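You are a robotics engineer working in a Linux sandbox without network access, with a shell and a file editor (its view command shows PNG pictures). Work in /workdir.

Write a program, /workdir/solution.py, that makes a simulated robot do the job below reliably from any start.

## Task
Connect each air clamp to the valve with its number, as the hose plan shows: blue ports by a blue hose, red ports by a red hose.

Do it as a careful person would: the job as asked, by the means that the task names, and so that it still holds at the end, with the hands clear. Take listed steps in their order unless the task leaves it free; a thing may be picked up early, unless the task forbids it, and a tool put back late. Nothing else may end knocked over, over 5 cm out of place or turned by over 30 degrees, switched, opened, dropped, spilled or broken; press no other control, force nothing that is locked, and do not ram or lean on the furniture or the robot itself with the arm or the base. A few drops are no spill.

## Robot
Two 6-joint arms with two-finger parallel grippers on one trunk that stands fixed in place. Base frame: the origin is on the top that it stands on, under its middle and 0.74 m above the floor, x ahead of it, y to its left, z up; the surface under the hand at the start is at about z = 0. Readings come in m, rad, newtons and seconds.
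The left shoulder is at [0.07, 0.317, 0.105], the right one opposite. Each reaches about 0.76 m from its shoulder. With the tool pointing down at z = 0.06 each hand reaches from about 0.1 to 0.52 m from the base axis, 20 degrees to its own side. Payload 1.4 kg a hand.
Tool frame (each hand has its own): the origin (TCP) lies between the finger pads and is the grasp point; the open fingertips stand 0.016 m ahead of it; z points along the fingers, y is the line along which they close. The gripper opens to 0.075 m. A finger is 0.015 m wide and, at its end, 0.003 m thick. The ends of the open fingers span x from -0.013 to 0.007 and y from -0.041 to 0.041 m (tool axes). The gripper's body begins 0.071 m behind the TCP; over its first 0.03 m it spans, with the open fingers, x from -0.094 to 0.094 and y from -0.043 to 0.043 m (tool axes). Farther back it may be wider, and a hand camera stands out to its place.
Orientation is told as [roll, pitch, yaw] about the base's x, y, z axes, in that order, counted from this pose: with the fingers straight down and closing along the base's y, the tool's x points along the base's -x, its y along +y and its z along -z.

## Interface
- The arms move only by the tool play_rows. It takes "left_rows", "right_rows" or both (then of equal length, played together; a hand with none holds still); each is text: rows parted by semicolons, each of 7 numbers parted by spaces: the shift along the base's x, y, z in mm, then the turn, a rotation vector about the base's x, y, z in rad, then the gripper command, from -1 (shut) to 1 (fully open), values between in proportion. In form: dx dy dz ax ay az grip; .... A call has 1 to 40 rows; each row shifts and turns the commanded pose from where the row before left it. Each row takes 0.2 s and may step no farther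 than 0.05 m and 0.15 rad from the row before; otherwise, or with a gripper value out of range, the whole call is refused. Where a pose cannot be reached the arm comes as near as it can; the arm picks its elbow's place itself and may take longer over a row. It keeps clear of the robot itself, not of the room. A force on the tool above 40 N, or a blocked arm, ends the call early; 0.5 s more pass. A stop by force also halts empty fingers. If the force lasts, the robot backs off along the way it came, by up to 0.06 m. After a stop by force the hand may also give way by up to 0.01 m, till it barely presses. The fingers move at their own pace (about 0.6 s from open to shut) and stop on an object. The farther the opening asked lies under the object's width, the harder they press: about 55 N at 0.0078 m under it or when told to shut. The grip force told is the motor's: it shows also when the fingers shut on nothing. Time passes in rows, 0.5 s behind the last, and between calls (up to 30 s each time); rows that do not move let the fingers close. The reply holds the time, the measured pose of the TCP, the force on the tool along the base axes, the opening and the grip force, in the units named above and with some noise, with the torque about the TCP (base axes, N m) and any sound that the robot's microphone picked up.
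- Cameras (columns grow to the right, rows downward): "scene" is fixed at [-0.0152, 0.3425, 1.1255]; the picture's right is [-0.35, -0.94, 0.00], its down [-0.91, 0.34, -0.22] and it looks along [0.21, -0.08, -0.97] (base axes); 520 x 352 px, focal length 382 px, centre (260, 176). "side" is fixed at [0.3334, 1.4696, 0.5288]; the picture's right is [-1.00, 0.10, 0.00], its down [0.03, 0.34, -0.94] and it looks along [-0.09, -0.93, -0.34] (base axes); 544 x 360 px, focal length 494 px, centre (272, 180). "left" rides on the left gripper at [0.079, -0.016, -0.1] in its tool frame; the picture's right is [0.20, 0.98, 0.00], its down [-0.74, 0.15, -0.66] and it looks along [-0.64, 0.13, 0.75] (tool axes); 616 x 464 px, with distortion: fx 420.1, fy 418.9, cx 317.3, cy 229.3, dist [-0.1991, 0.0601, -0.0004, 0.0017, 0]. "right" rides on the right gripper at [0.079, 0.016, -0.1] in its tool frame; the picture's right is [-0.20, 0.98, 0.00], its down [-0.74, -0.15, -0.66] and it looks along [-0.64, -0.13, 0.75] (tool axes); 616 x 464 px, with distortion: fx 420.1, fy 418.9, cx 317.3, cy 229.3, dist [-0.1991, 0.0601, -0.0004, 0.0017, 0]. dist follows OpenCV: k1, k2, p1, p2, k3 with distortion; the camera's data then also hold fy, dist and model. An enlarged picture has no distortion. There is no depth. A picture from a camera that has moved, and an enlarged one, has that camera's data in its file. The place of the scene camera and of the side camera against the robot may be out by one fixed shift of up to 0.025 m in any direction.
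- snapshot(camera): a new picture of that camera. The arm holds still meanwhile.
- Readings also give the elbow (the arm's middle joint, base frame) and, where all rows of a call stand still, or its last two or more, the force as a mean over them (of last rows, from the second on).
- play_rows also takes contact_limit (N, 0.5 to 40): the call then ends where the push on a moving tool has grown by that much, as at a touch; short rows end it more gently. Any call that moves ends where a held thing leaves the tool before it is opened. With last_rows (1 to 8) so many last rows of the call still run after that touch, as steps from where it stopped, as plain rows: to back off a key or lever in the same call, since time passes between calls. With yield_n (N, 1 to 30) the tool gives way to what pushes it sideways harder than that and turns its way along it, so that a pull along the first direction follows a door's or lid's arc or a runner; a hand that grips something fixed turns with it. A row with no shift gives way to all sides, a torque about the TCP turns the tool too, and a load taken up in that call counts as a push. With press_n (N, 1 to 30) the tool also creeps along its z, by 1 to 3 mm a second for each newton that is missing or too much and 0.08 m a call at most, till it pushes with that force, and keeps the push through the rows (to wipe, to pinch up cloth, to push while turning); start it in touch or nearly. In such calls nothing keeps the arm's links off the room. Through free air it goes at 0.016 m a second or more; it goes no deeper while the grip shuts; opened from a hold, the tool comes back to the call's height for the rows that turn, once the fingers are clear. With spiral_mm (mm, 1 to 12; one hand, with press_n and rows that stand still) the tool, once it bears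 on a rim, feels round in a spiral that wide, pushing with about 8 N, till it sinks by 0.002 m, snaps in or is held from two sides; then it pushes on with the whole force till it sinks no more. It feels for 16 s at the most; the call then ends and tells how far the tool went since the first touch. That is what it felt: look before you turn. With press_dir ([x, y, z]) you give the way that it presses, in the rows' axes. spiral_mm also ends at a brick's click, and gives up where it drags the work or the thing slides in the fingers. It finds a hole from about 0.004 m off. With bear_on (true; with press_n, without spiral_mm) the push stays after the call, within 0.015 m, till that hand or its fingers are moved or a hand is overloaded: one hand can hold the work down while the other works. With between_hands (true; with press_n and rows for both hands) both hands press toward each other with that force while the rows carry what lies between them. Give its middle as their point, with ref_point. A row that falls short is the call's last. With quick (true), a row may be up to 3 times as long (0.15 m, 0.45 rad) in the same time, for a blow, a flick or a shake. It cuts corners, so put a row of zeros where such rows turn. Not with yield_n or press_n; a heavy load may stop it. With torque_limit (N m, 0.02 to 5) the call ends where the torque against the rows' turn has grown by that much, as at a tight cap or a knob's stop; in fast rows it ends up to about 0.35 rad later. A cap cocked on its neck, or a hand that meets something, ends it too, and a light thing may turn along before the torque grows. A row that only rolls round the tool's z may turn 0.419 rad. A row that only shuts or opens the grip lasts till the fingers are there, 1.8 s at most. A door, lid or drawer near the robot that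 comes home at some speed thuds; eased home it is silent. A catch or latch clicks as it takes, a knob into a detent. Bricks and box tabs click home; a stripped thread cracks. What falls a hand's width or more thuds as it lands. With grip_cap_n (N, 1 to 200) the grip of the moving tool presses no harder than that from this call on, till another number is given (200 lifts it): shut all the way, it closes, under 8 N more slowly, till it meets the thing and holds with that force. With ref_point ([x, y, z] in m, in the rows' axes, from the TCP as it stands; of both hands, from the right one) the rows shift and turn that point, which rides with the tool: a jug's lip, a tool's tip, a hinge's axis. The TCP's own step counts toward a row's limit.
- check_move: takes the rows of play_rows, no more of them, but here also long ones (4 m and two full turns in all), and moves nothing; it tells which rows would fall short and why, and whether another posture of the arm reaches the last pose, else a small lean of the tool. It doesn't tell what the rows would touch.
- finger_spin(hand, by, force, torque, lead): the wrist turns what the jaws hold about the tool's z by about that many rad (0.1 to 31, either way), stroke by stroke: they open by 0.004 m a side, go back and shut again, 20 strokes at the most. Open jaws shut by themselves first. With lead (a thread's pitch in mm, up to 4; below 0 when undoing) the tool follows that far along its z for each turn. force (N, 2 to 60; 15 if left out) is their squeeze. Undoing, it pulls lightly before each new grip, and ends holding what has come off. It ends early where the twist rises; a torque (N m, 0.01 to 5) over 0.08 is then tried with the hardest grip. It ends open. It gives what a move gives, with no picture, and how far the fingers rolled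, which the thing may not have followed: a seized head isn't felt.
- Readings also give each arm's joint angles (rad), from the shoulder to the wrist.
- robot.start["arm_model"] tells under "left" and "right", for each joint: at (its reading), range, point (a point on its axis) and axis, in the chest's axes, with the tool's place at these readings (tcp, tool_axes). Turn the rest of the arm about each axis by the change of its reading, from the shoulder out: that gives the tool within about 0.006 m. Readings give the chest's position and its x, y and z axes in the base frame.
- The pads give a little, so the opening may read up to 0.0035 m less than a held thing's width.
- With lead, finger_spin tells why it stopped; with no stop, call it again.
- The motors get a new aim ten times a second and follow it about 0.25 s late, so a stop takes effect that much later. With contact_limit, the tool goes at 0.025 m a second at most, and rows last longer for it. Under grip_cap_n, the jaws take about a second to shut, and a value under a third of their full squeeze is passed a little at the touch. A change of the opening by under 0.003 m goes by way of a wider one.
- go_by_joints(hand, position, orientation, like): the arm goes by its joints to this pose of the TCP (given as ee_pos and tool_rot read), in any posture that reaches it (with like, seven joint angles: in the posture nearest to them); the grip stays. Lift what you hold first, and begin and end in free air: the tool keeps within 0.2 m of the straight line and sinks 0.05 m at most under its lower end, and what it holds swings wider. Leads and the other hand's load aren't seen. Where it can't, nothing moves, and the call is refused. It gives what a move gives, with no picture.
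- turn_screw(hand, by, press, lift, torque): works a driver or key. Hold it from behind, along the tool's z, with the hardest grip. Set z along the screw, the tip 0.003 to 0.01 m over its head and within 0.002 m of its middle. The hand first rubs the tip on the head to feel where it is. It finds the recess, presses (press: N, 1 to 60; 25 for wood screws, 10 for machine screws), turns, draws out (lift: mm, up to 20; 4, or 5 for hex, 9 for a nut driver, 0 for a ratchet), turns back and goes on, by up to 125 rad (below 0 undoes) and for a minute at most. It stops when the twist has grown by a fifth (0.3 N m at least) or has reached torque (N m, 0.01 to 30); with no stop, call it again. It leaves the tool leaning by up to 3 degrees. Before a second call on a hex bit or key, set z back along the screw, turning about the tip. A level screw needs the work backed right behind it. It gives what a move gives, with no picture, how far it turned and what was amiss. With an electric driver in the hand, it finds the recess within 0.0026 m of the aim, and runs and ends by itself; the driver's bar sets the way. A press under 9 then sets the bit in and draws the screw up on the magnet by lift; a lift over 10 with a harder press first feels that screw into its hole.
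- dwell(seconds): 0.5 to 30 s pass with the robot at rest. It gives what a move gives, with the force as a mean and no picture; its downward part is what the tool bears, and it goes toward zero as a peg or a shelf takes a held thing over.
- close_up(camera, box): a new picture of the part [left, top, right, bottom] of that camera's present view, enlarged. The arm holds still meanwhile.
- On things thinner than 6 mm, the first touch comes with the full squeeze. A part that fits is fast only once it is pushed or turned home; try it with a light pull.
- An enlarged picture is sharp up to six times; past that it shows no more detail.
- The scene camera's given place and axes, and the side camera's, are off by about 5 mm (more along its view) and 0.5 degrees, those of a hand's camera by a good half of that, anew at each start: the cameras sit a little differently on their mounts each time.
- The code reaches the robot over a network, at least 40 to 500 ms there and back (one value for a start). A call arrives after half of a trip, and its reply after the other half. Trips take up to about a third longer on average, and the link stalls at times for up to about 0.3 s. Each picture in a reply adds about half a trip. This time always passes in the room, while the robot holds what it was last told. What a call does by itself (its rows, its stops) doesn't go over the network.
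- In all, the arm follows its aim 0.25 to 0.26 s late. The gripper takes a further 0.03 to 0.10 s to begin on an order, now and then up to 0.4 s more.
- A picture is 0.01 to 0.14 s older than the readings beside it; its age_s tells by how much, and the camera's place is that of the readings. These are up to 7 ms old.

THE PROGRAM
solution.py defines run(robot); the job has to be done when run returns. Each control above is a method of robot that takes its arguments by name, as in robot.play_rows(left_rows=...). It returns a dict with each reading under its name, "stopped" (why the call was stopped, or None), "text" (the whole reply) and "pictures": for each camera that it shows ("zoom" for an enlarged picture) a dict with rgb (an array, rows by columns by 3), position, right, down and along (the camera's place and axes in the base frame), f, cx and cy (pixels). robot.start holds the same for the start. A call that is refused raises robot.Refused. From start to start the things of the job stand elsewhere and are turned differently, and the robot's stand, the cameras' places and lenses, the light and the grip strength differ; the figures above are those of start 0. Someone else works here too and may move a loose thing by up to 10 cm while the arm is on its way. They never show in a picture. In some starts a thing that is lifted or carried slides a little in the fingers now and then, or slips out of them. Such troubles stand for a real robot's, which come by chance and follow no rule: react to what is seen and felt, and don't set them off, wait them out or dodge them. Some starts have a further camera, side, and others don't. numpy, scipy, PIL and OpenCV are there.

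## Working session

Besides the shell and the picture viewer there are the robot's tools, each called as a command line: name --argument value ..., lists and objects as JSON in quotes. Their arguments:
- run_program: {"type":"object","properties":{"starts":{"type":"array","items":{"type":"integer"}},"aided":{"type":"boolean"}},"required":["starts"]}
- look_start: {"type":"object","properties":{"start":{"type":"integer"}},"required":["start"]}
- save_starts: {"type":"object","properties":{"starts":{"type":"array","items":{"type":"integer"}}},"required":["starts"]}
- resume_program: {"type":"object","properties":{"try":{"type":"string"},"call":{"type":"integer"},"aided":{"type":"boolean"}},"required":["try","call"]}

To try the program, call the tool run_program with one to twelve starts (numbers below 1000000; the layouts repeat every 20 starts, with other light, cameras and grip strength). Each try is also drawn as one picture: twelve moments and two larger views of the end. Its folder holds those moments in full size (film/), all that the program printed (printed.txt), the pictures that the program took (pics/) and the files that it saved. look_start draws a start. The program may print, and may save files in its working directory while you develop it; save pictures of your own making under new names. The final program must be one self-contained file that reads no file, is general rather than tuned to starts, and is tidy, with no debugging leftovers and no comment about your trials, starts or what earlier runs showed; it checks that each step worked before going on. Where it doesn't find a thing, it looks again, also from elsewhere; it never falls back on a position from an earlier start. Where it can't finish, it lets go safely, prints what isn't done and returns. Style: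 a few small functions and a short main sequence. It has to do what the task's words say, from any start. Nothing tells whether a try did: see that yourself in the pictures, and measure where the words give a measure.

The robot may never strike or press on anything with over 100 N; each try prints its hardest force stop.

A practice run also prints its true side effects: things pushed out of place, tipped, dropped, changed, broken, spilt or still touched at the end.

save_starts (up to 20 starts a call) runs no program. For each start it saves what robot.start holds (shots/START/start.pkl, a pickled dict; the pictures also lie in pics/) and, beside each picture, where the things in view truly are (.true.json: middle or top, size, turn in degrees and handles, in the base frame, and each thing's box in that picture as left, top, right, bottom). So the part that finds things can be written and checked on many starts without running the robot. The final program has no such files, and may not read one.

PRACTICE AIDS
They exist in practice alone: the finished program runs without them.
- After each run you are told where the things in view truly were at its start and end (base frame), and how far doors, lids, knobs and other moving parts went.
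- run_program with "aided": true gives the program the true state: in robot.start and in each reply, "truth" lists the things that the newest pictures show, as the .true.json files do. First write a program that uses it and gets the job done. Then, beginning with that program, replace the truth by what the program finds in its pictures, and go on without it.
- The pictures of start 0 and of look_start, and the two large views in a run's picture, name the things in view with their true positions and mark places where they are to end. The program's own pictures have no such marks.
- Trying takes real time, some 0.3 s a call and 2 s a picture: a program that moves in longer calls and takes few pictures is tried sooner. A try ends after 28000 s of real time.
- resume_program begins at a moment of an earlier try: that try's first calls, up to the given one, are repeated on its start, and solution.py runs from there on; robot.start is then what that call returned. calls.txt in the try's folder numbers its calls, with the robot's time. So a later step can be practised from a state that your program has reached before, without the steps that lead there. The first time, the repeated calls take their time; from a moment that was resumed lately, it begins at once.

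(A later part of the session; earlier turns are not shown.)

```bash
cd /workdir && sed -n 1,235p src/d_steps.py
```

```text
def ball(centre, radius):
    return centre + radius * np.r_[np.eye(3), -np.eye(3)]


def side_of(key):
    return np.sign(2.5 - key[1])


def other_end(key):
    return ("valve" if key[0] == "clamp" else "clamp", *key[1:])


def seated(key):
    return Plug(key[2], PORTS[key] + (TIP - DEPTH) * UP, -UP)


def swivel(held):
    """The angle of a held plug against the fingers: positive with its tip on the camera's side."""
    return np.arctan2(held.axis[0], held.axis[2])


def tip_of(plug):
    return plug.centre + TIP * plug.axis


def loose_plugs(arm, view, middle, half, colour, least=0.63):
    """The plugs of this colour in the picture that stand in no port."""
    places = [seated(key).centre for key in arm.filled if key[2] == colour]
    return [plug for plug in spot_plugs(view, middle, half, colour, least)
            if all(np.linalg.norm(view.along_ray(plug.centre, place[2]) - place) > 0.012 for place in places)]


def area(middle, half_length, heights=(0,)):
    return np.array([middle * [1, 1, 0] + (x * half_length, y, z) for x in (-1, -0.5, 0, 0.5, 1) for y in (-0.05, 0, 0.05) for z in heights])


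def survey(arm, points, views, distance):
    """Adds a picture of the points to the views, and the loose plugs in it to those that the arm knows of."""
    views.append(arm.look_at(points + arm.dice.normal(0, 0.008, 3), distance, views))
    found = [plug for colour in ("blue", "red") for plug in loose_plugs(arm, views[-1], points.mean(0) * [1, 1, 0], 0.25, colour)]
    arm.loose += [plug for plug in found if all(apart(plug, other) > 0.006 for other in arm.loose)]
    dev.log("survey", " ".join("%s(%.0f,%.0f,%.0f)%.0f" % (p.colour[0], *(p.centre * 1000), np.degrees(azimuth(p.axis))) for p in found))  #D


def free_plug(arm, key):
    """A plug of a hose of the port's colour on the port's side: of the hose nearest to the middle, the one nearer to the valves."""
    side, views = side_of(key), []
    first = 0 if key[1] in (1, 4) else {"red": 0.15, "blue": -0.16}[key[2]]
    for x, y in sorted(LOOKOUTS, key=lambda place: np.hypot(place[0] - first, 2 * (place[1] - 0.26))):
        survey(arm, area(np.array([x, side * y, 0]), 0.1), views, 0.35)
        plugs = [plug for plug in arm.loose if plug.colour == key[2] and side * plug.centre[1] > -0.1 * (height(plug.centre) > 0)]
        if plugs:
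            nearest = min(plugs, key=lambda plug: abs(plug.centre[0]))
            return max(plugs, key=lambda plug: plug.centre[0] - (apart(plug, nearest) > 0.06) + 2 * bool(grasp_pose(arm, plug, fussy=True)))
    raise Failed("no plug was found for it")


def follow_hose(arm, plug, side):
    """Looks at a plug's hose from one place after another till it is traced to its other plug, or only one is left to be that.

    Gives its course, a cost for taking hold of it at each point, and that plug.
    """
    views, points = [], area(plug.centre + side * 0.05 * Y, 0.14, (0.01, 0.1))
    last = sum(key[2] == plug.colour and side_of(key) == side for key in arm.filled) == 3
    survey(arm, points, views, 0.36)
    for _ in range(5):
        survey(arm, points, views, 0.36 if len(views) < 4 else 0.3)
        course, sure, end = trace(arm, views, plug, 0 if last else 1.2 + 0.15 * len(views))
        left = [other for other in arm.loose if other.colour == plug.colour and side * other.centre[1] > -0.15]
        if last and len(left) == 1 and len(views) > 3 and not end:
            course, sure, end = *(values[::-1] for values in trace(arm, views, left[0])[:2]), left[0]
        if end and len(views) > 2:
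            break
        if sure.mean() > 0.5:
            near = [other.centre - 0.07 * other.axis for other in left if np.linalg.norm(course - other.centre, axis=1).min() < 0.15]
            points = np.array([*course[::4], course[-1], *near * (len(views) > 2)])
    return course, 10 * ~sure + 2 * crowding(arm, views, course) ** 2, end


def seat(R):
    """How a plug that lies on the ground comes to sit between fingers that touch the ground beside it."""
    down = -R[..., 2, :]
    axis = unit(np.cross(Y, down))
    return Plug(None, UP * (((down @ CORNERS.T).max(-1) - REST) / down[..., 2])[..., None] + (0.0015 - 0.004 * down[..., :1].clip(max=0)) * axis, axis)


def gap_for(skew):
    """How wide the fingers open for a plug that lies askew by this angle."""
    return 2 * SLEEVE_R / np.cos(skew) + 0.015 * np.tan(np.abs(skew)) + 0.008


def grasp_pose(arm, plug, loath=0.1, fussy=False):
    """A pose that takes the plug by its sleeve, as well in line with it and leaning as far toward its tip as the hand can."""
    skew, tilt = (20, 10) if fussy else (65, 30)
    skews, leans, tilts = DEG * np.mgrid[-skew:skew + 1:5, -47.5:33:5, -tilt:tilt + 1:10].reshape(3, -1)
    R, error = attitude(azimuth(plug.axis) + skews, leans, tilts), np.clip(plug.centre[2] - height(plug.centre) - REST, -0.005, 0.005) * UP
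    p = plug.centre - error - np.einsum("nij,nj->ni", R, seat(R).centre) + 0.02 * np.sin(skews)[:, None] ** 2 * R[:, :, 0] * [1, 1, 0]
    cost = np.abs(skews) + 4 * skews ** 2 + 2 * np.abs(tilts) - 1.0 * leans + loath * Rotation.from_matrix(R @ arm.pose()[1].T).magnitude()
    pose = arm.choose(p, R, cost, opening=gap_for(skews))
    return pose and (pose[0] + error, pose[1])


def measure_lying(arm, plug):
    """Looks closely at a plug that lies in view."""
    view = arm.look(ball(plug.centre, 0.05))
    near = [other for other in loose_plugs(arm, view, plug.centre, 0.045, plug.colour, 0.45) if apart(other, plug) < 0.025]
    dev.dump("lying", (view.picture, view.eye, view.axes, plug, dev.S["truth"], arm.errors))  #D
    guess = min(near, key=lambda other: apart(other, plug), default=plug)
    guesses = [guess._replace(axis=unit(guess.axis * [1, 1, 0] + slope * UP)) for slope in (0, -0.6, 0.4)]
    plug, support = fit_plug(view, guesses, plug_outline, lambda c, a: np.c_[(c - guess.centre) / [0.01, 0.01, 0.003], a[:, 2] / 0.15])
    dev.log("lying", plug.centre * 1000, plug.axis, support, len(near), dev.truth(arm, plug))  #D
    if support < 0.35 and not near:
        raise Failed("the plug is not where it was")
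    return plug if support > 0.35 else guess


def measure_held(arm, points=np.zeros((0, 3))):
    """Measures how the plug sits between the fingers. The picture also shows the points."""
    (p, R), (eye, axes), held = arm.pose(), arm.lens(), arm.held
    view, across = arm.look(np.r_[ball(p + R @ (held.centre + 0.005 * X), 0.03), points]), np.cross(Y, held.axis)
    dev.dump("held", (view.picture, *arm.lens(), held, dev.S["truth"], arm.errors, arm.pose()))  #D
    for slides, changes in (([0], (0, -20, 20)), ((-0.007, 0.007), (0, -25, 25))):
        guesses = [Plug(held.colour, held.centre + slide * held.axis, turn(Y, change * DEG) @ held.axis) for slide in slides for change in changes]
        seen, support = fit_plug(View(view.picture, eye, axes), guesses, held_outline, lambda c, a: np.c_[
            (c - held.centre * [1, 0, 1]) / [0.005, 0.001, 0.005], (c - held.centre) @ across / 0.0005, a[:, 1] / 0.02])
        dev.log("held", seen.centre * 1000, "phi %.0f was %.0f" % (np.degrees(swivel(seen)), np.degrees(swivel(held))), "support", support, dev.truth(arm, seen, True))  #D
        if support > 0.3:
            arm.held = seen._replace(axis=held.axis if abs(swivel(seen) - swivel(held)) < 3 * DEG else seen.axis)
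            return view
    raise Failed("the plug is not seen between the fingers")


def take(arm, held, R):
    """Shuts the fingers on the plug that lies between them like held, lifts it and sees how it sits."""
    arm.grip(0, grip_cap_n=200)
    if not 0.011 < arm.width < 0.0165:
        raise Failed("the fingers did not close on the plug")
    arm.held = held
    arm.shift(0.04 * unit(UP - R[2, 1] * R[:, 1]), step=0.02)
    measure_held(arm)


def hover(arm, plug):
    """Brings the open fingers over a lying plug and looks at it. Gives the plug and the pose that takes it."""
    pose, arm.opening = grasp_pose(arm, plug), 0.036
    for looks in range(3):
        if not pose:
            break
        p, R = pose
        above = p + (0.035 + 0.5 * (height(p, 0.035) - height(p))) * unit(UP - R[2, 1] * R[:, 1])
        arm.travel(above, R, level=0.1 if looks else 0.19)
        plug = measure_lying(arm, plug)
        pose = grasp_pose(arm, plug, 1.5)
        if pose and np.linalg.norm(pose[0] - p) < 0.025 and Rotation.from_matrix(pose[1] @ R.T).magnitude() < 16 * DEG:
            return plug, *pose
    raise Failed("the plug is out of reach")


def pick(arm, plug):
    """Takes a lying plug by its sleeve and lifts it. One that lies against an edge or another plug is first drawn away from it."""
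    plug, p, R = hover(arm, plug)
    skew, across = np.arcsin(abs(plug.axis @ R[:, 1])), unit(R[:, 1] * [1, 1, 0])
    arm.grip(min(gap_for(skew), 0.075))
    arm.settle(p + 0.017 * unit(UP - R[2, 1] * R[:, 1]), R, contact_limit=15)
    arm.touch_down(p, R)
    dev.log("touch", (arm.pose()[0] - p) * 1000, arm.pose()[0][2] * 1000, "skew %.0f lean %.0f tilt %.0f" % (np.degrees(skew), *np.degrees(np.arcsin(R[2, :2]))))  #D
    edges = [max([height(finger, 0.006)] + [0.013 for other in arm.loose if np.linalg.norm(other.centre - finger) < 0.013])
             for finger in (plug.centre + way * arm.opening / 2 * across for way in (1, -1))]
    if edges[0] != edges[1] and (arm.opening + 0.003) * abs(R[2, 1]) < 0.011:
        away = np.sign(edges[1] - edges[0]) * across
        arm.shift(0.012 * away - 0.002 * UP, step=0.004)
        p = p + 0.014 * away
        arm.touch_down(p, R)
        dev.log("raked", (arm.pose()[0] - p) * 1000)  #D
    if abs(R[2, 1]) > 0.1:
        arm.push(arm.pose()[0], R, -4 * UP, step=0.01)
    if arm.pose()[0][2] > p[2] + 0.007:
        raise Failed("a finger could not get down beside the plug")
    take(arm, seat(R)._replace(colour=plug.colour), R)


def well_held(arm):
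    """Whether the plug is nearly enough in line with the fingers to be pushed into a port."""
    if swivel(arm.held) < 35 * DEG or not -0.004 < (arm.held.centre - PAD) @ arm.held.axis < 0.011:
        raise Failed("the plug does not sit well between the fingers")
    return swivel(arm.held) < 76 * DEG


def swivelled(held, axis):
    """The held plug after it has turned between the pads to this axis."""
    return held._replace(centre=held.centre + (PAD - held.centre) @ held.axis * (held.axis - axis), axis=axis)


def table_spots(arm, key):
    """Places and headings for a plug on the port's side of the table, with a cost for what is in the way there."""
    x, y, headings = np.mgrid[-0.2:0.15:0.02, 0.23:0.36:0.02, 0:2 * np.pi:10 * DEG].reshape(3, -1)
    spots, ways = np.c_[x, side_of(key) * y, np.full(len(x), REST)], turn(UP, headings) @ X
    cost = 100 * (height(spots + 0.02 * ways, 0.015) + height(spots - 0.02 * ways, 0.015))
    for other in arm.loose:
        cost += sum(weight * np.maximum(0.045 - np.linalg.norm(spots - back * ways - other.centre, axis=1), 0) for back, weight in ((0, 150), (0.05, 40)))
    if other_end(key) in arm.filled:
        cost += 50 * np.maximum(np.linalg.norm(spots - PORTS[other_end(key)], axis=1) - 0.26, 0)
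    return spots, headings, cost


def tow(arm, key, course, risk):
    """Takes a hose a little behind its loose plug, where its course begins, and lays that end out on the open table."""
    steps, backs, leans, tilts = np.mgrid[4:len(course) - 18, 0:2, -30:31:15, -15:16:15].reshape(4, -1)
    points, ways = course[steps], unit(course[steps - 2] - course[steps + 2])
    points[:, 2] = np.maximum(points[:, 2], height(points) + REST)
    R = attitude(azimuth(ways) + np.pi * backs, leans * DEG, tilts * DEG)
    p, edge = points - R @ PAD, height(points, 0.012) - points[:, 2]
    cost = 0.1 * np.abs(steps - 7) + np.abs(ways[:, 2]) + DEG * (np.abs(leans) + 2 * np.abs(tilts)) + risk[steps] + arm.dice.normal(0, 0.1, len(p))
    cost += 30 * np.maximum(height(points, 0.016) - points[:, 2], 0) + 3 * (edge > 0.002) + 7 * (edge > 0.01) + arm.strain(p, R, opening=0.028)
    if cost.min() > 10:
        raise Failed("its hose is out of reach")
    step, p, R, way, lean = (values[cost.argmin()] for values in (steps, p, R, ways, leans))
    dev.log("tow", step, course[0] * 1000, "at", p * 1000, "way %.0f slope %.2f" % (np.degrees(azimuth(way)), way[2]), "h%.0f b%.0f" % (np.degrees(azimuth(R[:, 0])), lean), cost.min())  #D
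    arm.opening = 0.028
    arm.travel(p + 0.04 * UP, R)
    arm.settle(p + 0.025 * UP, R, contact_limit=15)
    dev.save("tow", arm.look().rgb)  #D
    arm.touch_down(p, R)
    arm.grip(0, grip_cap_n=6)
    dev.log("hose width", arm.width * 1000, (arm.pose()[0] - p) * 1000)  #D
    if arm.width < 0.001:
        raise Failed("the fingers did not close on the hose")
    spots, headings, cost = table_spots(arm, key)
    turns = wrap(headings - azimuth(way))
    targets, axes = spots - STRIDE * step * turn(UP, headings) @ X + 0.008 * UP, turn(UP, turns) @ R
    goal = np.array([-0.06, side_of(key) * 0.27, 0]) + arm.dice.normal(0, 0.015, 3)
    cost += 12 * np.linalg.norm(spots - goal, axis=1) + np.abs(wrap(headings + side_of(key) * 120 * DEG)) + 10 * (np.abs(turns) > 110 * DEG)
    cost += 100 * np.maximum(np.linalg.norm(targets - course[-1], axis=1) - STRIDE * (len(course) - step - 10), 0)
```

```bash
cd /workdir && sed -n 236,470p src/d_steps.py; cat dev.py
```

```text
    pose = arm.choose(targets - axes @ PAD, axes, cost)
    if pose:
        dev.log("tow to", pose[0] * 1000, "h%.0f" % np.degrees(azimuth(pose[1][:, 0])))  #D
        arm.travel(*pose, level=0.06 + min(STRIDE * step, 0.08))
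        dev.save("towed", arm.look().rgb)  #D
        dev.log("hose width", arm.width * 1000)  #D
    let_go(arm, key)


def lay(arm, key, stray=0.0):
    """Lays the held plug flat on a free spot of the table where the hand can lean over it. Gives the hand's attitude."""
    held, (here, axes), (spots, headings, cost) = arm.held, arm.pose(), table_spots(arm, key)
    flat, leaning = attitude(headings, np.clip(90 * DEG - swivel(held), -40 * DEG, LEAN)), attitude(headings, LEAN)
    cost += 12 * np.linalg.norm(spots - here - arm.dice.normal(0, stray, 3), axis=1) + np.abs(wrap(headings - azimuth(axes @ held.axis)))
    cost += 40 * np.maximum(-0.08 - spots[:, 0], 0) * (key[1] in (1, 4))
    pose = arm.choose(spots - flat @ held.centre + 0.003 * UP, flat, cost + arm.strain(spots - leaning @ seat(leaning[0]).centre, leaning))
    if not pose:
        raise Failed("there is no room to set the plug down")
    p, R = pose
    arm.travel(p + 0.017 * UP, R, level=0.07 if abs(here[1]) > 0.2 else 0.18)
    for aside in (0.02, 0.02, 0):
        arm.touch_down(p - 0.003 * UP, R)
        dev.log("set down", p * 1000, "h%.0f" % np.degrees(azimuth(R[:, 0])), (arm.pose()[0] - p) * 1000)  #D
        if arm.pose()[0][2] < p[2] + 0.006 or not aside:
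            return R
        arm.move(p + 0.02 * UP, R, step=0.01)
        p = p + aside * unit(np.sign(R[0, 1]) * R[:, 1] + 0.3 * side_of(key) * Y)
        arm.move(p + 0.017 * UP, R, step=0.01)


def reseat(arm, key, stray):
    """Brings the plug more in line with the fingers: they loosen and lean over while it lies on the table, and take it anew."""
    flat = lay(arm, key, stray)
    attitudes = attitude(azimuth(flat[:, 0]), np.linspace(np.arcsin(flat[2, 0]), LEAN, 6))
    spot, R = arm.pose()[0] + flat @ seat(flat).centre, attitudes[-1]
    held = seat(R)._replace(colour=key[2])
    arm.grip(0, grip_cap_n=8)
    arm.follow([arm.posture(spot - A @ seat(A).centre, A) for A in attitudes])
    arm.touch_down(spot - R @ held.centre - 0.002 * UP, R)
    arm.grip(0.019)
    plug = measure_lying(arm, Plug(key[2], arm.pose()[0] + R @ (held.centre + 0.003 * held.axis), R @ held.axis))
    p = plug.centre - R @ held.centre
    dev.log("reseat", (p - arm.pose()[0]) @ attitude(azimuth(R[:, 0])) * [1000, 1000, -1000])  #D
    arm.move(p + 0.003 * UP, R, step=0.004)
    arm.touch_down(p - 0.002 * UP, R)
    take(arm, held, R)


def downward(R, slope):
    """A step down that also goes to the camera's side by slope."""
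    return slope * unit(R[..., 0] * [1, 1, 0]) - UP


def tilt_of(held, R):
    return swivel(held) + np.arcsin(R[2, 0])


def port_attitude(arm, key, held, shunned):
    """The hand's attitude at a port: leaning so that the held plug stands as upright as there is room for."""
    headings, leans = DEG * np.mgrid[0:360:5, 20:61:2.5].reshape(2, -1)
    R, tilts = attitude(headings, -leans), swivel(held) - leans
    p = PORTS[key] - DEPTH * UP - np.einsum("nij,nj->ni", R, tip_of(swivelled(held, -R[..., 2, :])))
    cost = 4 * np.abs(tilts - 4 * DEG) + 0.7 * np.abs(wrap(headings - HEADING[key[0]][key[1]] * DEG))
    cost += sum(2 * np.exp(-(wrap(headings - heading) / 0.4) ** 2) for heading in shunned)
    pose = arm.choose(p, R, np.where(arm.joints(p - 0.05 * R[:, :, 2], R)[1] > 0.03, cost, np.inf), 0.008)
    if not pose:
        raise Failed("the port is out of reach")
    return pose[1]


def standing(arm, key):
    """The plug that stands in this port, whether it is down on its seat, and the share of its outline that the picture bears out."""
    view = arm.look(ball(PORTS[key] + 0.015 * UP, 0.03))
    port = fit_ring(view, key)[0]
    home = port + (TIP - DEPTH) * UP
    guesses = [Plug(key[2], home + rise * UP, -UP) for rise in (0, 0.006)]
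    plug, support = fit_plug(view, guesses, held_outline if arm.held else plug_outline, lambda c, a: np.c_[(c - home) / [0.001, 0.001, 0.01], a[:, :2] / 0.07])
    dev.log("gap" if arm.held else "standing", key, (plug.centre - home) * 1000, support)  #D
    return plug, support > 0.4 and plug.centre[2] - home[2] < 0.0014 + 0.0005 * arm.redone.count(key) * (key in arm.latched), support


def straighten(arm, R):
    """Swivels the plug, whose tip is caught in the port, upright between the loosened fingers."""
    held = swivelled(arm.held, -R[..., 2, :])
    p = arm.pose()[0] + R @ (tip_of(arm.held) - tip_of(held))
    arm.grip(0, grip_cap_n=15)
    arm.push(p, R, 8 * downward(R, 0.9))
    dev.log("pivot", (arm.pose()[0] - p) @ attitude(azimuth(R[:, 0])) * [1000, 1000, -1000])  #D
    arm.grip(0, grip_cap_n=200)
    arm.push(arm.pose()[0], R, 8 * downward(R, 0.2))
    arm.held = held
    measure_held(arm)


def enter(arm, port, R):
    """Sets the plug's tip onto the port, presses lightly and stands the plug upright. Tells whether it went in."""
    p, slope = port - R @ tip_of(arm.held), np.tan(tilt_of(arm.held, R))
    arm.settle(p - 0.006 * downward(R, 0.12), R)
    arm.clicked = False
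    arm.off = lambda: (arm.pose()[0] + R @ tip_of(arm.held) - port) @ attitude(azimuth(R[:, 0])) * [1000, 1000, -1000]  #D
    dev.log("before", arm.off(), "tilt %.0f" % np.degrees(np.arccos(-(R @ arm.held.axis)[2])), "soft", 15)  #D
    arm.push(p + 0.002 * downward(R, 0.12), R, 0 * UP)
    dev.log("near", arm.off())  #D
    arm.push(arm.pose()[0], R, 5 * downward(R, 0.12))
    dev.log("caught", arm.off())  #D
    arm.push(arm.pose()[0], R, 8 * downward(R, slope), step=0.005)
    dev.log("press 9", arm.off())  #D
    for _ in range(2):
        if tilt_of(arm.held, R) > 10 * DEG:
            straighten(arm, R)
            dev.log("straight", arm.off())  #D
    return (arm.pose()[0] + R @ tip_of(arm.held))[2] < port[2] - 0.0055 and tilt_of(arm.held, R) < 15 * DEG


def press_home(arm, key, R):
    """Pushes the entered plug home, harder and rocking it if it binds. Tells whether it clicked or is seen to be home."""
    tip = tip_of(arm.held)
    place = (arm.pose()[0] + R @ tip) * [1, 1, 0] + (TOP - DEPTH) * UP
    for force, rock, sway in ((16, 0, 0), (21, 0, 0), (24, -2, 0), (24, 2, 3), (24, 1, -3)):
        A = R @ turn(Y, rock * DEG) @ turn(np.cross(Y, arm.held.axis), sway * DEG)
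        stopped = arm.push(place - A @ tip, A, force * downward(R, 0.2), step=0.005)["stopped"]
        dev.log("press", force, rock, sway, arm.off(), arm.clicked)  #D
        if stopped or arm.clicked or (arm.pose()[0] + A @ tip)[2] > TOP - 0.01:
            break
    if not stopped:
        arm.push(place - A @ tip, A, -2 * UP, step=0.02)
    if not arm.clicked:
        return standing(arm, key)[1]
    arm.clicked = False
    arm.latched.add(key)
    return True


def draw_out(arm, key, R):
    """Lifts the held plug out of the port again."""
    arm.push(arm.pose()[0], R, 0 * UP, step=0.02)
    arm.shift(0.025 * UP, step=0.01)
    if key in arm.latched:
        arm.latched.remove(key)
        arm.redone.append(key)
        arm.shift(0.015 * UP, step=0.01)
        dev.log("DRAWN", key)  #D
    measure_held(arm)


def back_off(arm, R):
    arm.grip(0.026, grip_cap_n=200)
    arm.shift(-0.05 * R[:, 2], step=0.02)


def withdraw(arm, R):
    """Draws the fingers back along their length, out from under any hose that has sunk onto them."""
    lengths = np.linspace(0, 0.14, 8)
    pose = arm.choose(arm.pose()[0] - lengths[:, None] * R[:, 2], np.array([R] * 8), -20 * lengths)
    if pose:
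        arm.move(*pose, step=0.025)


def confirm(arm, key, R):
    """Looks from just behind it whether a plug is home, and tells. One that stands high is taken again and pressed."""
    for again in (True, False):
        plug, home, support = standing(arm, key)
        if home or support < (0.4 if key in arm.latched else 0.3):
            withdraw(arm, R)
            return home or key in arm.latched
        held = Plug(key[2], PAD - 0.005 * R[2] + 0.002 * np.cross(Y, R[2]), -R[2])
        arm.settle(plug.centre - R @ held.centre, R, contact_limit=15)
        arm.grip(0)
        arm.held = held
        measure_held(arm)
        if not (again and press_home(arm, key, R)):
            return False
        back_off(arm, R)


def recheck(arm, key):
    """Sees to a plug that may stand in the port: it is pressed home or else drawn out. Tells whether one is home there."""
    usual = Plug(key[2], PAD, turn(Y, 50 * DEG) @ UP)
    R = port_attitude(arm, key, usual, [HEADING[key[0]][key[1]] * DEG + arm.dice.normal(0, 0.3)])
    arm.opening = 0.026
    arm.travel(seated(key).centre - R @ (PAD + 0.055 * UP), R, level=LEVEL[key[0]])
    home = confirm(arm, key, R)
    if arm.held:
        draw_out(arm, key, R)
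    return home


def plug_in(arm, key, port, R):
    """Pushes the held plug into the port seen at this place and lets go. Tells how far it got."""
    try:
        if not enter(arm, port, R):
            return "missed"
        if not press_home(arm, key, R):
            return "stuck"
    except Failed:
        if arm.held:
            raise
    back_off(arm, R)
    return "home" if confirm(arm, key, R) else "stuck"


def insert(arm, key):
    """Brings the held plug to its port and plugs it in, from another side where that fails. Tells whether its hold was good enough."""
    shunned, blind, R, sweep = [], 0, None, 0.04
    for ahead, aside in ((1, 0), (0, 0), (1, 1.5), (1, 0), (1, -1.5), (1, 0), (-1.5, 0), (3, 0)):
        if not well_held(arm):
            return False
        before, R = R, port_attitude(arm, key, arm.held, shunned)
        p = PORTS[key] + 0.014 * UP - R @ tip_of(arm.held)
        if before is None or abs(wrap(azimuth(R[:, 0]) - azimuth(before[:, 0]))) > 0.3:
            arm.travel(p - sweep * R[:, 2] + (0.04 - sweep) * UP, R, level=LEVEL[key[0]])
        arm.settle(p, R)
        port, sight = fit_ring(measure_held(arm, ball(PORTS[key], 0.02)), key)
        dev.log("ring", key, "h%.0f b%.0f" % (np.degrees(azimuth(R[:, 0])), np.degrees(np.arcsin(R[2, 0]))), (port - PORTS[key]) * 1000, sight)  #D
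        if sight < 0.4 and blind < 2:
            shunned, blind = [*shunned, azimuth(R[:, 0])], blind + 1
        elif well_held(arm):
            outcome = plug_in(arm, key, (port if sight > 0.25 else PORTS[key]) + turn(UP, azimuth(R[:, 0])) @ [ahead, aside, 0] / 1000, R)
            if outcome == "home":
                return True
            dev.log("MISSED", outcome)  #D
            if not arm.held:
                break
            draw_out(arm, key, R)
            if outcome == "stuck" or aside:
                shunned, R, sweep = [*shunned, azimuth(R[:, 0])], None, 0.02 - sweep
    raise Failed("the plug did not click in")
"""development logging"""
import numpy as np, cv2, pickle, os, time
np.set_printoptions(suppress=True,linewidth=200,precision=2)
S=dict(calls=0,t=0,truth=[],n=0)
def fmt(a):
    if isinstance(a,np.ndarray): return np.array2string(a,precision=2 if np.abs(a).max()<10 else 1,separator=' ')
    if isinstance(a,float): return '%.2f'%a
    return str(a)
def log(*a):
    with open('log.txt','a') as f: f.write('%4d %6.1f '%(S['calls'],S['t'])+' '.join(fmt(x) for x in a)+'\n')
def seen(arm,reply):
    S['calls']+=1; S['t']=reply.get('time',S['t'])
    if 'left_ee_pos' in reply: arm.note(reply)
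    if 'heard' in reply['text']: log('HEARD',[l for l in reply['text'].split('\n') if 'heard' in l])
    S['truth']=reply.get('truth',[])
def played(arm,rows,options,r):
    S['calls']+=1; S['t']=r['time']; p,R=arm.pose()
    extra=[l[:140] for l in r['text'].split('\n') if not l.startswith(('time','stops so','stopped','left_','right_','chest','left joints'))]
    hd=np.degrees(np.arctan2(-R[0,1],R[1,1])); hd=(180+hd)%360
    log('   .',len(rows),'p',p*1000,'h%.0f b%.0f'%(hd,np.degrees(np.arcsin(R[2,0]))),'F',r['left_force'],'M',r['left_moment'],'w%.1f g%.0f'%(arm.width*1000,r['left_grip_force']),options or '',(r['stopped'] or '')[:90],' | '.join(extra))
def save(name,im):
    os.makedirs('dbg',exist_ok=True); cv2.imwrite('dbg/%04d_%s.jpg'%(S['calls'],name),np.clip(im,0,255).astype(np.uint8)[:,:,::-1])
def dump(name,obj):
    os.makedirs('dbg',exist_ok=True); pickle.dump(obj,open('dbg/%04d_%s.pkl'%(S['calls'],name),'wb'))
def state(arm):
    pickle.dump({k:v for k,v in arm.__dict__.items() if k not in('robot','off')},open('state.pkl','wb'))
def drawfit(view,c,A,outline,support,name='fit'):
    im=np.clip(view.rgb*1.3,0,255).astype(np.uint8).copy()
    for p in view.project(c+outline((view.eye-c)@A)[0]@A.T): cv2.circle(im,tuple(int(v) for v in p.round()),1,(0,255,0),-1)
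    for p in S.get('edges',[]) if S.get('offline') else []: cv2.circle(im,tuple(int(v) for v in p.round()),2,(255,0,255),-1)
    cv2.putText(im,'%d s%.2f'%(S['calls'],support),(5,im.shape[0]-8),0,0.7,(255,255,0),2)
    S['im']=im
    if not S.get('offline'): save(name,im)
def truth(arm,plug,held=False):
    T=[t for t in S['truth'] if 'plug' in t['name']]
    if not T: return ''
    c,a=plug.centre,plug.axis
    if held: p,R=arm.pose(); c,a=p+R@c,R@a
    e=arm.errors; k=np.array([[np.cos(e[15]),-np.sin(e[15]),0],[np.sin(e[15]),np.cos(e[15]),0],[0,0,1]]); w=k@c+e[12:15]
    t=min(T,key=lambda t:np.linalg.norm(t['centre']-w))
    return 'TRUE %s yaw %s tilt %s | true-mine %s mine %s'%(t['centre'],t.get('yaw'),t.get('tilt'),fmt((t['centre']-w-0.0065*(k@a))*1000),'%.0f/%.0f'%(np.degrees(np.arctan2(a[1],a[0])+e[15])-90,np.degrees(np.arccos(-a[2]))))
def side(arm,wide=False):
    cams=S['cams']
    for name in (('side','scene') if wide else ('side',)):
        if name not in cams: continue
        c=cams[name]; X=(np.array([0,0,0.05]) if wide else arm.pose()[0])+arm.errors[12:15]; d=X-c['position']; z=d@c['along']
        u=np.array([d@c['right']/z*c['f']+c['cx'],d@c['down']/z*c['f']+c['cy']]); h=c['f']*(0.24 if wide else 0.06)/z; H,W=c['rgb'].shape[:2]
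        box=[max(0,u[0]-1.5*h),max(0,u[1]-h),min(W,u[0]+1.5*h),min(H,u[1]+h)]
        try: r=arm.robot.close_up(camera=name,box=[int(b) for b in box])
        except Exception as e: continue
        S['calls']+=1; save(name+('W' if wide else ''),r['pictures']['zoom']['rgb'])
LIMIT=int(open('/workdir/limit.txt').read())
def checkpoint(arm,spares,key):
    log('=====',key); os.makedirs('ck',exist_ok=True)
    pickle.dump(({k:v for k,v in arm.__dict__.items() if k not in('robot','off')},spares,{k:S[k] for k in('calls','t','cams')}),open('ck/%04d.pkl'%S['calls'],'wb'))
def resume(robot,Arm):
    d,spares,s=pickle.load(open('/workdir/'+open('/workdir/resume.txt').read().strip(),'rb')); arm=Arm.__new__(Arm); arm.__dict__.update(d); arm.robot=robot; S.update(s)
    return arm
def subset(arm,ORDER,key,other_end):
    if S['t']>TIME: return None
    if (FIRST,LIMIT)==(0,16): return key
    m=[k for k in ORDER[FIRST:LIMIT] if k not in arm.filled]
    return min(m,key=lambda k:other_end(k) not in arm.filled,default=None)
def true_plug(arm,near):
    """true sleeve centre (fixture frame), tilt; aided only"""
    if not S.get('aided'): return None
    r=arm.robot.snapshot(camera='left'); seen(arm,r); e=arm.errors; K=np.array([[np.cos(e[15]),-np.sin(e[15]),0],[np.sin(e[15]),np.cos(e[15]),0],[0,0,1]])
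    T=[t for t in r['truth'] if 'plug' in t['name']]
    if not T: return None
    t=min(T,key=lambda t:np.linalg.norm(t['centre']-(K@near+e[12:15])))
    return '%s tilt %s'%(fmt((K.T@(t['centre']-e[12:15]))*1000),t['tilt'])

def followed(arm,path,reply,start):
    with open('moves.txt','a') as f: f.write(' '.join('%.5f'%v for v in (S['calls'],bool(reply['stopped']),start is not None,*path[0],*path[-2],*path[-1],*arm.q))+'\n')
def judge(arm,PORTS):
    if not S.get('aided') or LIMIT<8: return
    o=np.array([0.355,0.25,0]); hoses=[]
    c=S['cams']['scene']; d=o+[[-0.1,-0.2,0.05],[0.17,-0.2,0.05],[0.17,-0.01,0.05],[-0.1,-0.1,0.05]]-c['position']; u=np.c_[d@c['right'],d@c['down']]/(d@c['along'])[:,None]*c['f']+[c['cx'],c['cy']]
    for T in (arm.robot.snapshot(camera='scene')['truth'],arm.robot.close_up(camera='scene',box=[int(v) for v in (*u.min(0),*u.max(0))])['truth'],arm.robot.snapshot(camera='left')['truth']):
      for t in T:
        if t['name'].endswith('clamp hose'): hoses.append([])
        elif 'plug' in t['name'] and hoses:
            c=np.array(t['centre']); k=min(PORTS,key=lambda k:np.linalg.norm(PORTS[k]+o-c)); d=np.linalg.norm((PORTS[k]+o-c)[:2])
            hoses[-1].append('%s%d%s:%.0f'%(k[0][0],k[1],k[2][0],c[2]*1000) if d<0.006 else '(%.0f,%.0f,%.0f)'%tuple((c-o)*1000))
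    print(' | '.join(sorted({' '.join(sorted(h)) for h in hoses if len(h)==2})))
def traced(arm,views,plug,course,ev,end,arrivals):
    best={}
    for m,c,e in arrivals:
        if e is not None: k=tuple((e.centre*1000).round()[:2]); best[k]=max(best.get(k,(-9,0)),(round(float(m),2),len(c)))
    log('trace',len(views),''.join('%d'%round(x) for x in ev[0][0]),'denied %.2f'%ev[1].mean(),'end',course[-1]*1000,' '.join('(%d,%d):%.2f/%d'%(*k,*v) for k,v in best.items()))
    ims=[]
    for v in views:
        im=v.rgb.clip(0,255).astype(np.uint8).copy()
        for i,(p,s) in enumerate(zip(v.project(course),ev[0][0])):
            cv2.circle(im,tuple(int(x) for x in p),2,(0,255,0) if s>1.5 else (255,255,0),-1)
        ims.append(im)
    S['ims']=ims
    if S.get('offline'): return
    if len(views)>2: save('trace',np.hstack(ims))
    dump('trace',([(dict(v.picture,rgb=v.rgb.clip(0,255).astype(np.uint8)),v.eye,v.axes) for v in views[-1 if len(views)>2 else 0:]],plug,arm.loose,arm.unhidden>0.5))
TIME=1900; FIRST=0
```

```bash
cd /workdir && ls runs/046* | head -30; for d in runs/046*/*/ runs/045*/*/; do [ -f $d/log.txt ] && { echo "== $d"; grep -E " rise " $d/log.txt | awk '{printf "%s%s%s:%s/%s/%s ", substr($4,3,1), substr($5,1,1), substr($6,2,1), $7,$8,$9}'; echo; grep -E " raised " $d/log.txt; }; done
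```

```text
runs/046_start237:
calls.txt
ck
dbg
film
film.png
log.txt
moves.txt
pics
printed.txt
solution.py

runs/046_start238:
calls.txt
ck
dbg
film
film.png
log.txt
moves.txt
pics
printed.txt
solution.py

runs/046_start239:
calls.txt
ck
dbg
film
film.png
```

```bash
cd /workdir && for d in runs/046_* runs/045_*; do { echo "== $d $(tail -1 $d/printed.txt)"; grep -E " rise " $d/log.txt | awk '{ if ($7>=1.3 || $8<=0.3 || $9<=0.3|| $8+$9<=1) printf "%s%s%s:%s/%s/%s ", substr($4,3,1), substr($5,1,1), substr($6,2,1), $7,$8,$9}'; echo; grep -E " raised " $d/log.txt; }; done
```

```text
== runs/046_start237 c1b:55 v1b:55 | c1r:55 v1r:55 | c2b:56 v2b:55 | c2r:55 v2r:55 | c3b:55 v3b:55
v2b:5.25/0.71/0.50 
 813 1323.1 raised set()
== runs/046_start238 c1b:55 v1b:55 | c1r:55 v1r:55 | c2b:55 v2b:55 | c2r:55 v2r:55 | c3b:55 v3b:55 | c4b:55 v4b:56 | c4r:55 v4r:55

 728 1246.2 raised set()
== runs/046_start239 c1b:55 v1b:55 | c1r:55 v1r:55 | c2b:55 v2b:55 | c2r:55 v2r:55 | c4b:55 v4b:55
v1r:0.25/0.68/0.28 
 655 1216.9 raised set()
== runs/046_start240 c1b:55 v1b:55 | c1r:55 v1r:56 | c2b:55 v2b:55 | c2r:55 v2r:55 | c3b:56 v3b:55

 870 1555.1 raised set()
== runs/046_start241 c1b:55 v1b:55 | c1r:55 v1r:58 | c2b:55 v2b:56 | c2r:55 v2r:55 | c3b:55 v3b:55
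c3b:9.50/0.97/0.12 c3b:6.50/0.96/0.12 c3b:6.25/0.95/0.12 c3b:-1.00/0.96/0.16 v2b:1.75/0.47/0.36 v1r:3.00/0.90/0.63 v1r:3.00/0.90/0.65 v1r:3.25/0.57/0.50 v1r:2.75/0.89/0.54 
1200 1696.0 raised {('valve', 1, 'red')}
== runs/046_start243 c1b:55 v1b:57 | c1r:55 v1r:55 | c2b:55 v2b:55 | c2r:55 v2r:55 | c3b:55 v3b:55
c4b:3.75/0.53/0.36 v3r:0.00/0.50/0.36 v1b:1.50/0.25/0.77 
 710 1127.1 raised set()
== runs/046_start244 c1b:55 v1b:55 | c1r:55 v1r:55 | c2b:57 v2b:55 | c2r:55 v2r:55 | c3b:55 v3b:55
c2b:2.50/0.95/0.90 
 771 1254.4 raised set()
== runs/046_start245 c1b:55 v1b:55 | c1r:55 v1r:55 | c2b:55 v2b:55 | c2r:55 v2r:55 | c3b:55 v3b:55

 946 1414.5 raised set()
== runs/046_start247 c1b:55 v1b:55 | c1r:55 v1r:55 | c2b:55 v2b:55 | c2r:55 v2r:55 | c3b:55 v3b:55 | c4r:55 v4r:55
c4r:0.50/0.46/0.54 
 708 1029.9 raised set()
== runs/046_start255 c1b:55 v1b:55 | c1r:55 v1r:55 | c2b:55 v2b:55 | c2r:55 v2r:55 | c3b:56 v3b:55
c4b:3.00/0.92/0.90 c4b:3.00/0.91/0.63 c4b:3.25/0.77/0.56 c4b:2.75/0.95/0.94 
 905 1326.4 raised {('clamp', 4, 'blue')}
== runs/046_start256 (-217,-113,7) (-257,-117,7) | c1b:55 v1b:57 | c1r:55 v1r:55 | c2b:55 v2b:55 | c2r:55 v2r:55 | c4r:55 v4r:55

== runs/046_start266 c1b:55 v1b:55 | c1r:55 v1r:55 | c2b:55 v2b:55 | c2r:55 v2r:55 | c3b:55 v3b:55 | c4b:55 v4b:55 | c4r:55 v4r:55

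 760 1158.4 raised set()
== runs/045_start227 b v2b:55 c2b:55 | r v1r:55 c1r:55 | b v1b:55 c1b:55 | r v2r:55 c2r:55 | b v3b:55 c3b:55 | r
v4b:2.50/0.96/0.70 v4b:2.25/0.26/0.62 v4b:2.00/0.20/0.85 v4b:2.25/0.96/0.71 c2r:2.00/0.95/0.84 c2r:0.75/0.44/0.33 c2r:1.00/0.47/0.37 c2r:1.75/0.95/0.89 
 753 1128.7 raised {('clamp', 2, 'red'), ('valve', 4, 'blue')}
== runs/045_start228 b v2b:55 c2b:55 | r v1r:55 c1r:55 | b v1b:55 c1b:55 | r v2r:55 c2r:55 | b v3b:55 c3b:55 | r

 680 1084.8 raised set()
== runs/045_start229 b v2b:55 c2b:55 | r v1r:55 c1r:55 | b v1b:55 c1b:55 | r c2r:55 v2r:55 | b v3b:55 c3b:55 | r

 768 1251.3 raised set()
== runs/045_start230 b v2b:55 c2b:55 | r v1r:55 c1r:55 | b v1b:55 c1b:55 | r c2r:55 v2r:55 | b v3b:55 c3b:55 | r
c4b:-1.50/0.23/0.69 v1r:0.25/0.71/0.22 
 638 1139.3 raised set()
== runs/045_start231 b v2b:55 c2b:55 | r v1r:55 c1r:55 | b v1b:55 c1b:55 | r v2r:56 c2r:55 | b v3b:55 c3b:55 | r

 798 1433.9 raised set()
== runs/045_start232 b v2b:56 c2b:55 | r v1r:55 c1r:55 | b c1b:55 v1b:56 | r v2r:55 c2r:55 | b v4b:56 c4b:55 | r
v2r:0.00/0.50/0.28 
 836 1213.1 raised set()
== runs/045_start233 b v2b:55 c2b:55 | r v1r:56 c1r:55 | b v1b:55 c1b:55 | r c2r:55 v2r:55 | b v3b:55 c3b:55 | r

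 738 1065.3 raised set()
== runs/045_start234 b v2b:55 c2b:55 | r v1r:55 c1r:55 | b v1b:55 c1b:55 | r v2r:55 c2r:55 | b v3b:55 c3b:55 | r

 662 1142.3 raised set()
== runs/045_start235 b v2b:55 c2b:55 | r v1r:55 c1r:55 | b v1b:55 c1b:55 | r v2r:55 c2r:55 | b v3b:57 c3b:56 | r
c4r:5.50/0.51/0.42 
 937 1342.9 raised set()
== runs/045_start236 b c1b:55 v1b:55 | r v1r:55 c1r:55 | b c2b:56 v2b:55 | r v2r:57 c2r:55 | b v3b:56 c3b:55 | r
v2r:2.00/0.86/0.55 v2r:2.25/0.92/0.73 v2r:2.25/0.88/0.76 v2r:2.00/0.57/0.47 
 783 1324.2 raised {('valve', 2, 'red')}
== runs/045_start242 b v2b:55 c2b:56 | r v1r:55 c1r:55 | b v1b:55 c1b:55 | r v2r:55 c2r:56 | b v3b:55 c3b:55 | r
c2r:1.50/0.93/0.85 
 707  940.4 raised set()
== runs/045_start246 b c1b:56 c2b:55 | r v1r:56 c1r:55 | b v1b:55 v2b:55 | r c2r:55 v2r:55 | b v4b:55 c4b:56 | r
v2b:0.00/0.51/0.18 
1173 1899.3 raised set()
```

```bash
cd /workdir && for d in runs/046_* runs/045_*; do grep -E " (standing|gap|DRAWN|MISSED|=====|raised) " $d/log.txt | awk -v d=${d##*start} '/=====/{if(n>1||bad)print d, s; s=$4 $5 $6; n=0; bad=0; next} /standing/{n++} /DRAWN|MISSED/{bad=1} {t=$3; line=$0; gsub(/.*\[/,"",line); gsub(/\]/,"",line); m=split(line,a," "); if(t=="standing"||t=="gap") s=s" "substr(t,1,1) a[3] "/" a[4]; else s=s" "t ($3=="MISSED"?$4:"")} END{if(n>1||bad)print d, s}' | tr -d "'(),"; done
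```

```text
237 valve2blue g9.56/0.16 MISSEDstuck
237 valve2blue s7.67/0.03 s5.23/0.11
238 clamp2blue MISSEDmissed s-0.31/0.73
238 valve4blue MISSEDmissed s-0.11/0.49
238 clamp3red s-2.7/0.05 s-0.83/0.49
238 valve3blue MISSEDmissed s0.28/0.53 raised
240 valve1blue g1.74/0.79 MISSEDstuck s-0.27/0.46
240 clamp4red s5.82/0.06 s-0.06/0.63
240 valve4blue s4.77/0.50 s-0.79/0.34
240 valve3red g5.76/0.42 MISSEDstuck g3.91/0.47 MISSEDstuck MISSEDmissed s0.12/0.27
240 clamp3blue MISSEDmissed s0.51/0.59
241 valve1blue s-3./0.05 s0.27/0.55
241 valve4blue s-2.92/0.08 s-0.25/0.52
241 clamp4red s-3.08/0.02 s-0.65/0.66
243 valve1blue MISSEDmissed g1.21/0.66 s1.82/0.59 s1.24/0.59
243 clamp4red s1.83/0.07 s0.16/0.73
243 clamp4blue MISSEDmissed s0.42/0.42
243 clamp3red MISSEDmissed s-0.13/0.61
244 valve1blue s-2.91/0.06 s-0.47/0.53
244 valve4blue MISSEDmissed MISSEDmissed s-0./0.57
244 clamp3red g7.87/0.20 MISSEDstuck s-0.55/0.43
244 valve3red s-3.02/0.05 s0.33/0.41
245 valve1blue s-2.95/0.07 MISSEDmissed g1.82/0.70 MISSEDstuck s-0.19/0.55
245 clamp2red MISSEDmissed s0.25/0.72
245 valve2red MISSEDmissed s-0.33/0.48
245 valve2blue MISSEDmissed s1.66/0.50 g1.82/0.52 MISSEDstuck DRAWN g2.94/0.22 MISSEDstuck
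245 valve2blue s-2.97/0.06 g2.52/0.50 MISSEDstuck s0.36/0.44
245 valve4blue s-2.66/0.06 s0.07/0.63
255 valve1blue s1.83/0.62 g2.2/0.55 MISSEDstuck DRAWN s-0.97/0.52
255 clamp2blue MISSEDmissed s-0.33/0.47
255 valve3red s4./0.44 g0.25/0.26 MISSEDstuck DRAWN MISSEDmissed MISSEDmissed MISSEDmissed MISSEDmissed
255 valve3red s-2.96/0.06 s-1.06/0.40
256 valve1blue MISSEDmissed s-0.59/0.50
256 clamp2red MISSEDmissed s0.36/0.68
256 valve1blue MISSEDmissed s0.05/0.69
256 clamp2blue s-2.88/0.05 MISSEDmissed s0.39/0.47
256 valve2blue s-2.97/0.05 s-0.2/0.63
256 clamp1blue s-3.04/0.06 MISSEDmissed s-0.35/0.49
256 clamp2blue s-2.88/0.05 s0.3/0.50
256 clamp3red s-2.54/0.06 s-0.02/0.62
266 valve1red s-2.6/0.08 s0.06/0.57
266 clamp4blue g7.27/0.38 MISSEDstuck MISSEDmissed s-0.21/0.39
266 clamp3red s-2.81/0.05 s0.02/0.58
227 valve1blue MISSEDmissed s0.46/0.57
227 clamp2blue MISSEDmissed s-0.01/0.55
227 clamp3red s-1.74/0.07 MISSEDmissed s0.88/0.66
227 valve3blue g2.46/0.64 MISSEDstuck s-0.18/0.34 raised
227 clamp2red s1.44/0.53 g-0.24/0.58 s0.41/0.44
227 valve4blue s2.81/0.46 g4.34/0.26 DRAWN
227 valve4blue s-3.03/0.05 s2.88/0.72 g1.61/0.45 s2.34/0.62 g1.69/0.72 s2.29/0.64 MISSEDstuck DRAWN s4.7/0.14
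228 valve1blue s1.75/0.51 g1.9/0.81 MISSEDstuck DRAWN s0.01/0.40
229 clamp1blue MISSEDmissed s0.23/0.73
230 clamp4blue g5.58/0.47 MISSEDstuck s0.13/0.76
230 valve3blue MISSEDmissed s0.06/0.60 raised
231 valve2red g4.33/0.47 MISSEDstuck s0.52/0.50
231 valve4blue MISSEDmissed MISSEDmissed s-0.01/0.57
232 clamp1blue s-1.99/0.05 s-0.2/0.52
232 clamp4red s6.19/0.07 s0.43/0.61
232 valve3red s-0.57/0.02 s-0.1/0.43
232 clamp3blue MISSEDmissed s-0.28/0.71
233 clamp2red s-1.96/0.07 s0.35/0.62
233 clamp2blue MISSEDmissed s-0.34/0.62
233 clamp3red s8.98/0.07 s-0.03/0.66
234 valve1blue g1.59/0.40 MISSEDstuck s0.15/0.45
235 valve2blue s1.88/0.56 g-0.42/0.67 s-0.5/0.46
235 valve4red g4.63/0.52 MISSEDstuck s0.03/0.63
235 clamp3red MISSEDmissed s0.01/0.46
235 valve3red s-2.61/0.06 s-0.68/0.53
235 valve3blue s3.01/0.55 g1.09/0.64 s1.37/0.52 raised
235 clamp4red s3.94/0.03 s-0.67/0.52
236 clamp1red MISSEDmissed s-0.36/0.62
236 clamp2blue s-2.65/0.06 s-1.15/0.50
236 clamp4blue MISSEDmissed s0.39/0.60
242 clamp1red MISSEDmissed s-0.18/0.57
242 valve1blue g2.02/0.46 MISSEDstuck s-0.63/0.43
242 clamp2blue MISSEDmissed MISSEDmissed MISSEDmissed s-2.11/0.56
242 clamp3red MISSEDmissed s-0.34/0.64
242 valve3red MISSEDmissed s0.41/0.46
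246 valve1red MISSEDmissed s1.13/0.45
246 valve2red s-2.9/0.05 s-0.25/0.60
246 valve1blue s-2.9/0.06 s-0.23/0.55
246 clamp3blue s-1.7/0.04 s-0.03/0.43
246 valve3blue MISSEDmissed s0.23/0.41 raised
```

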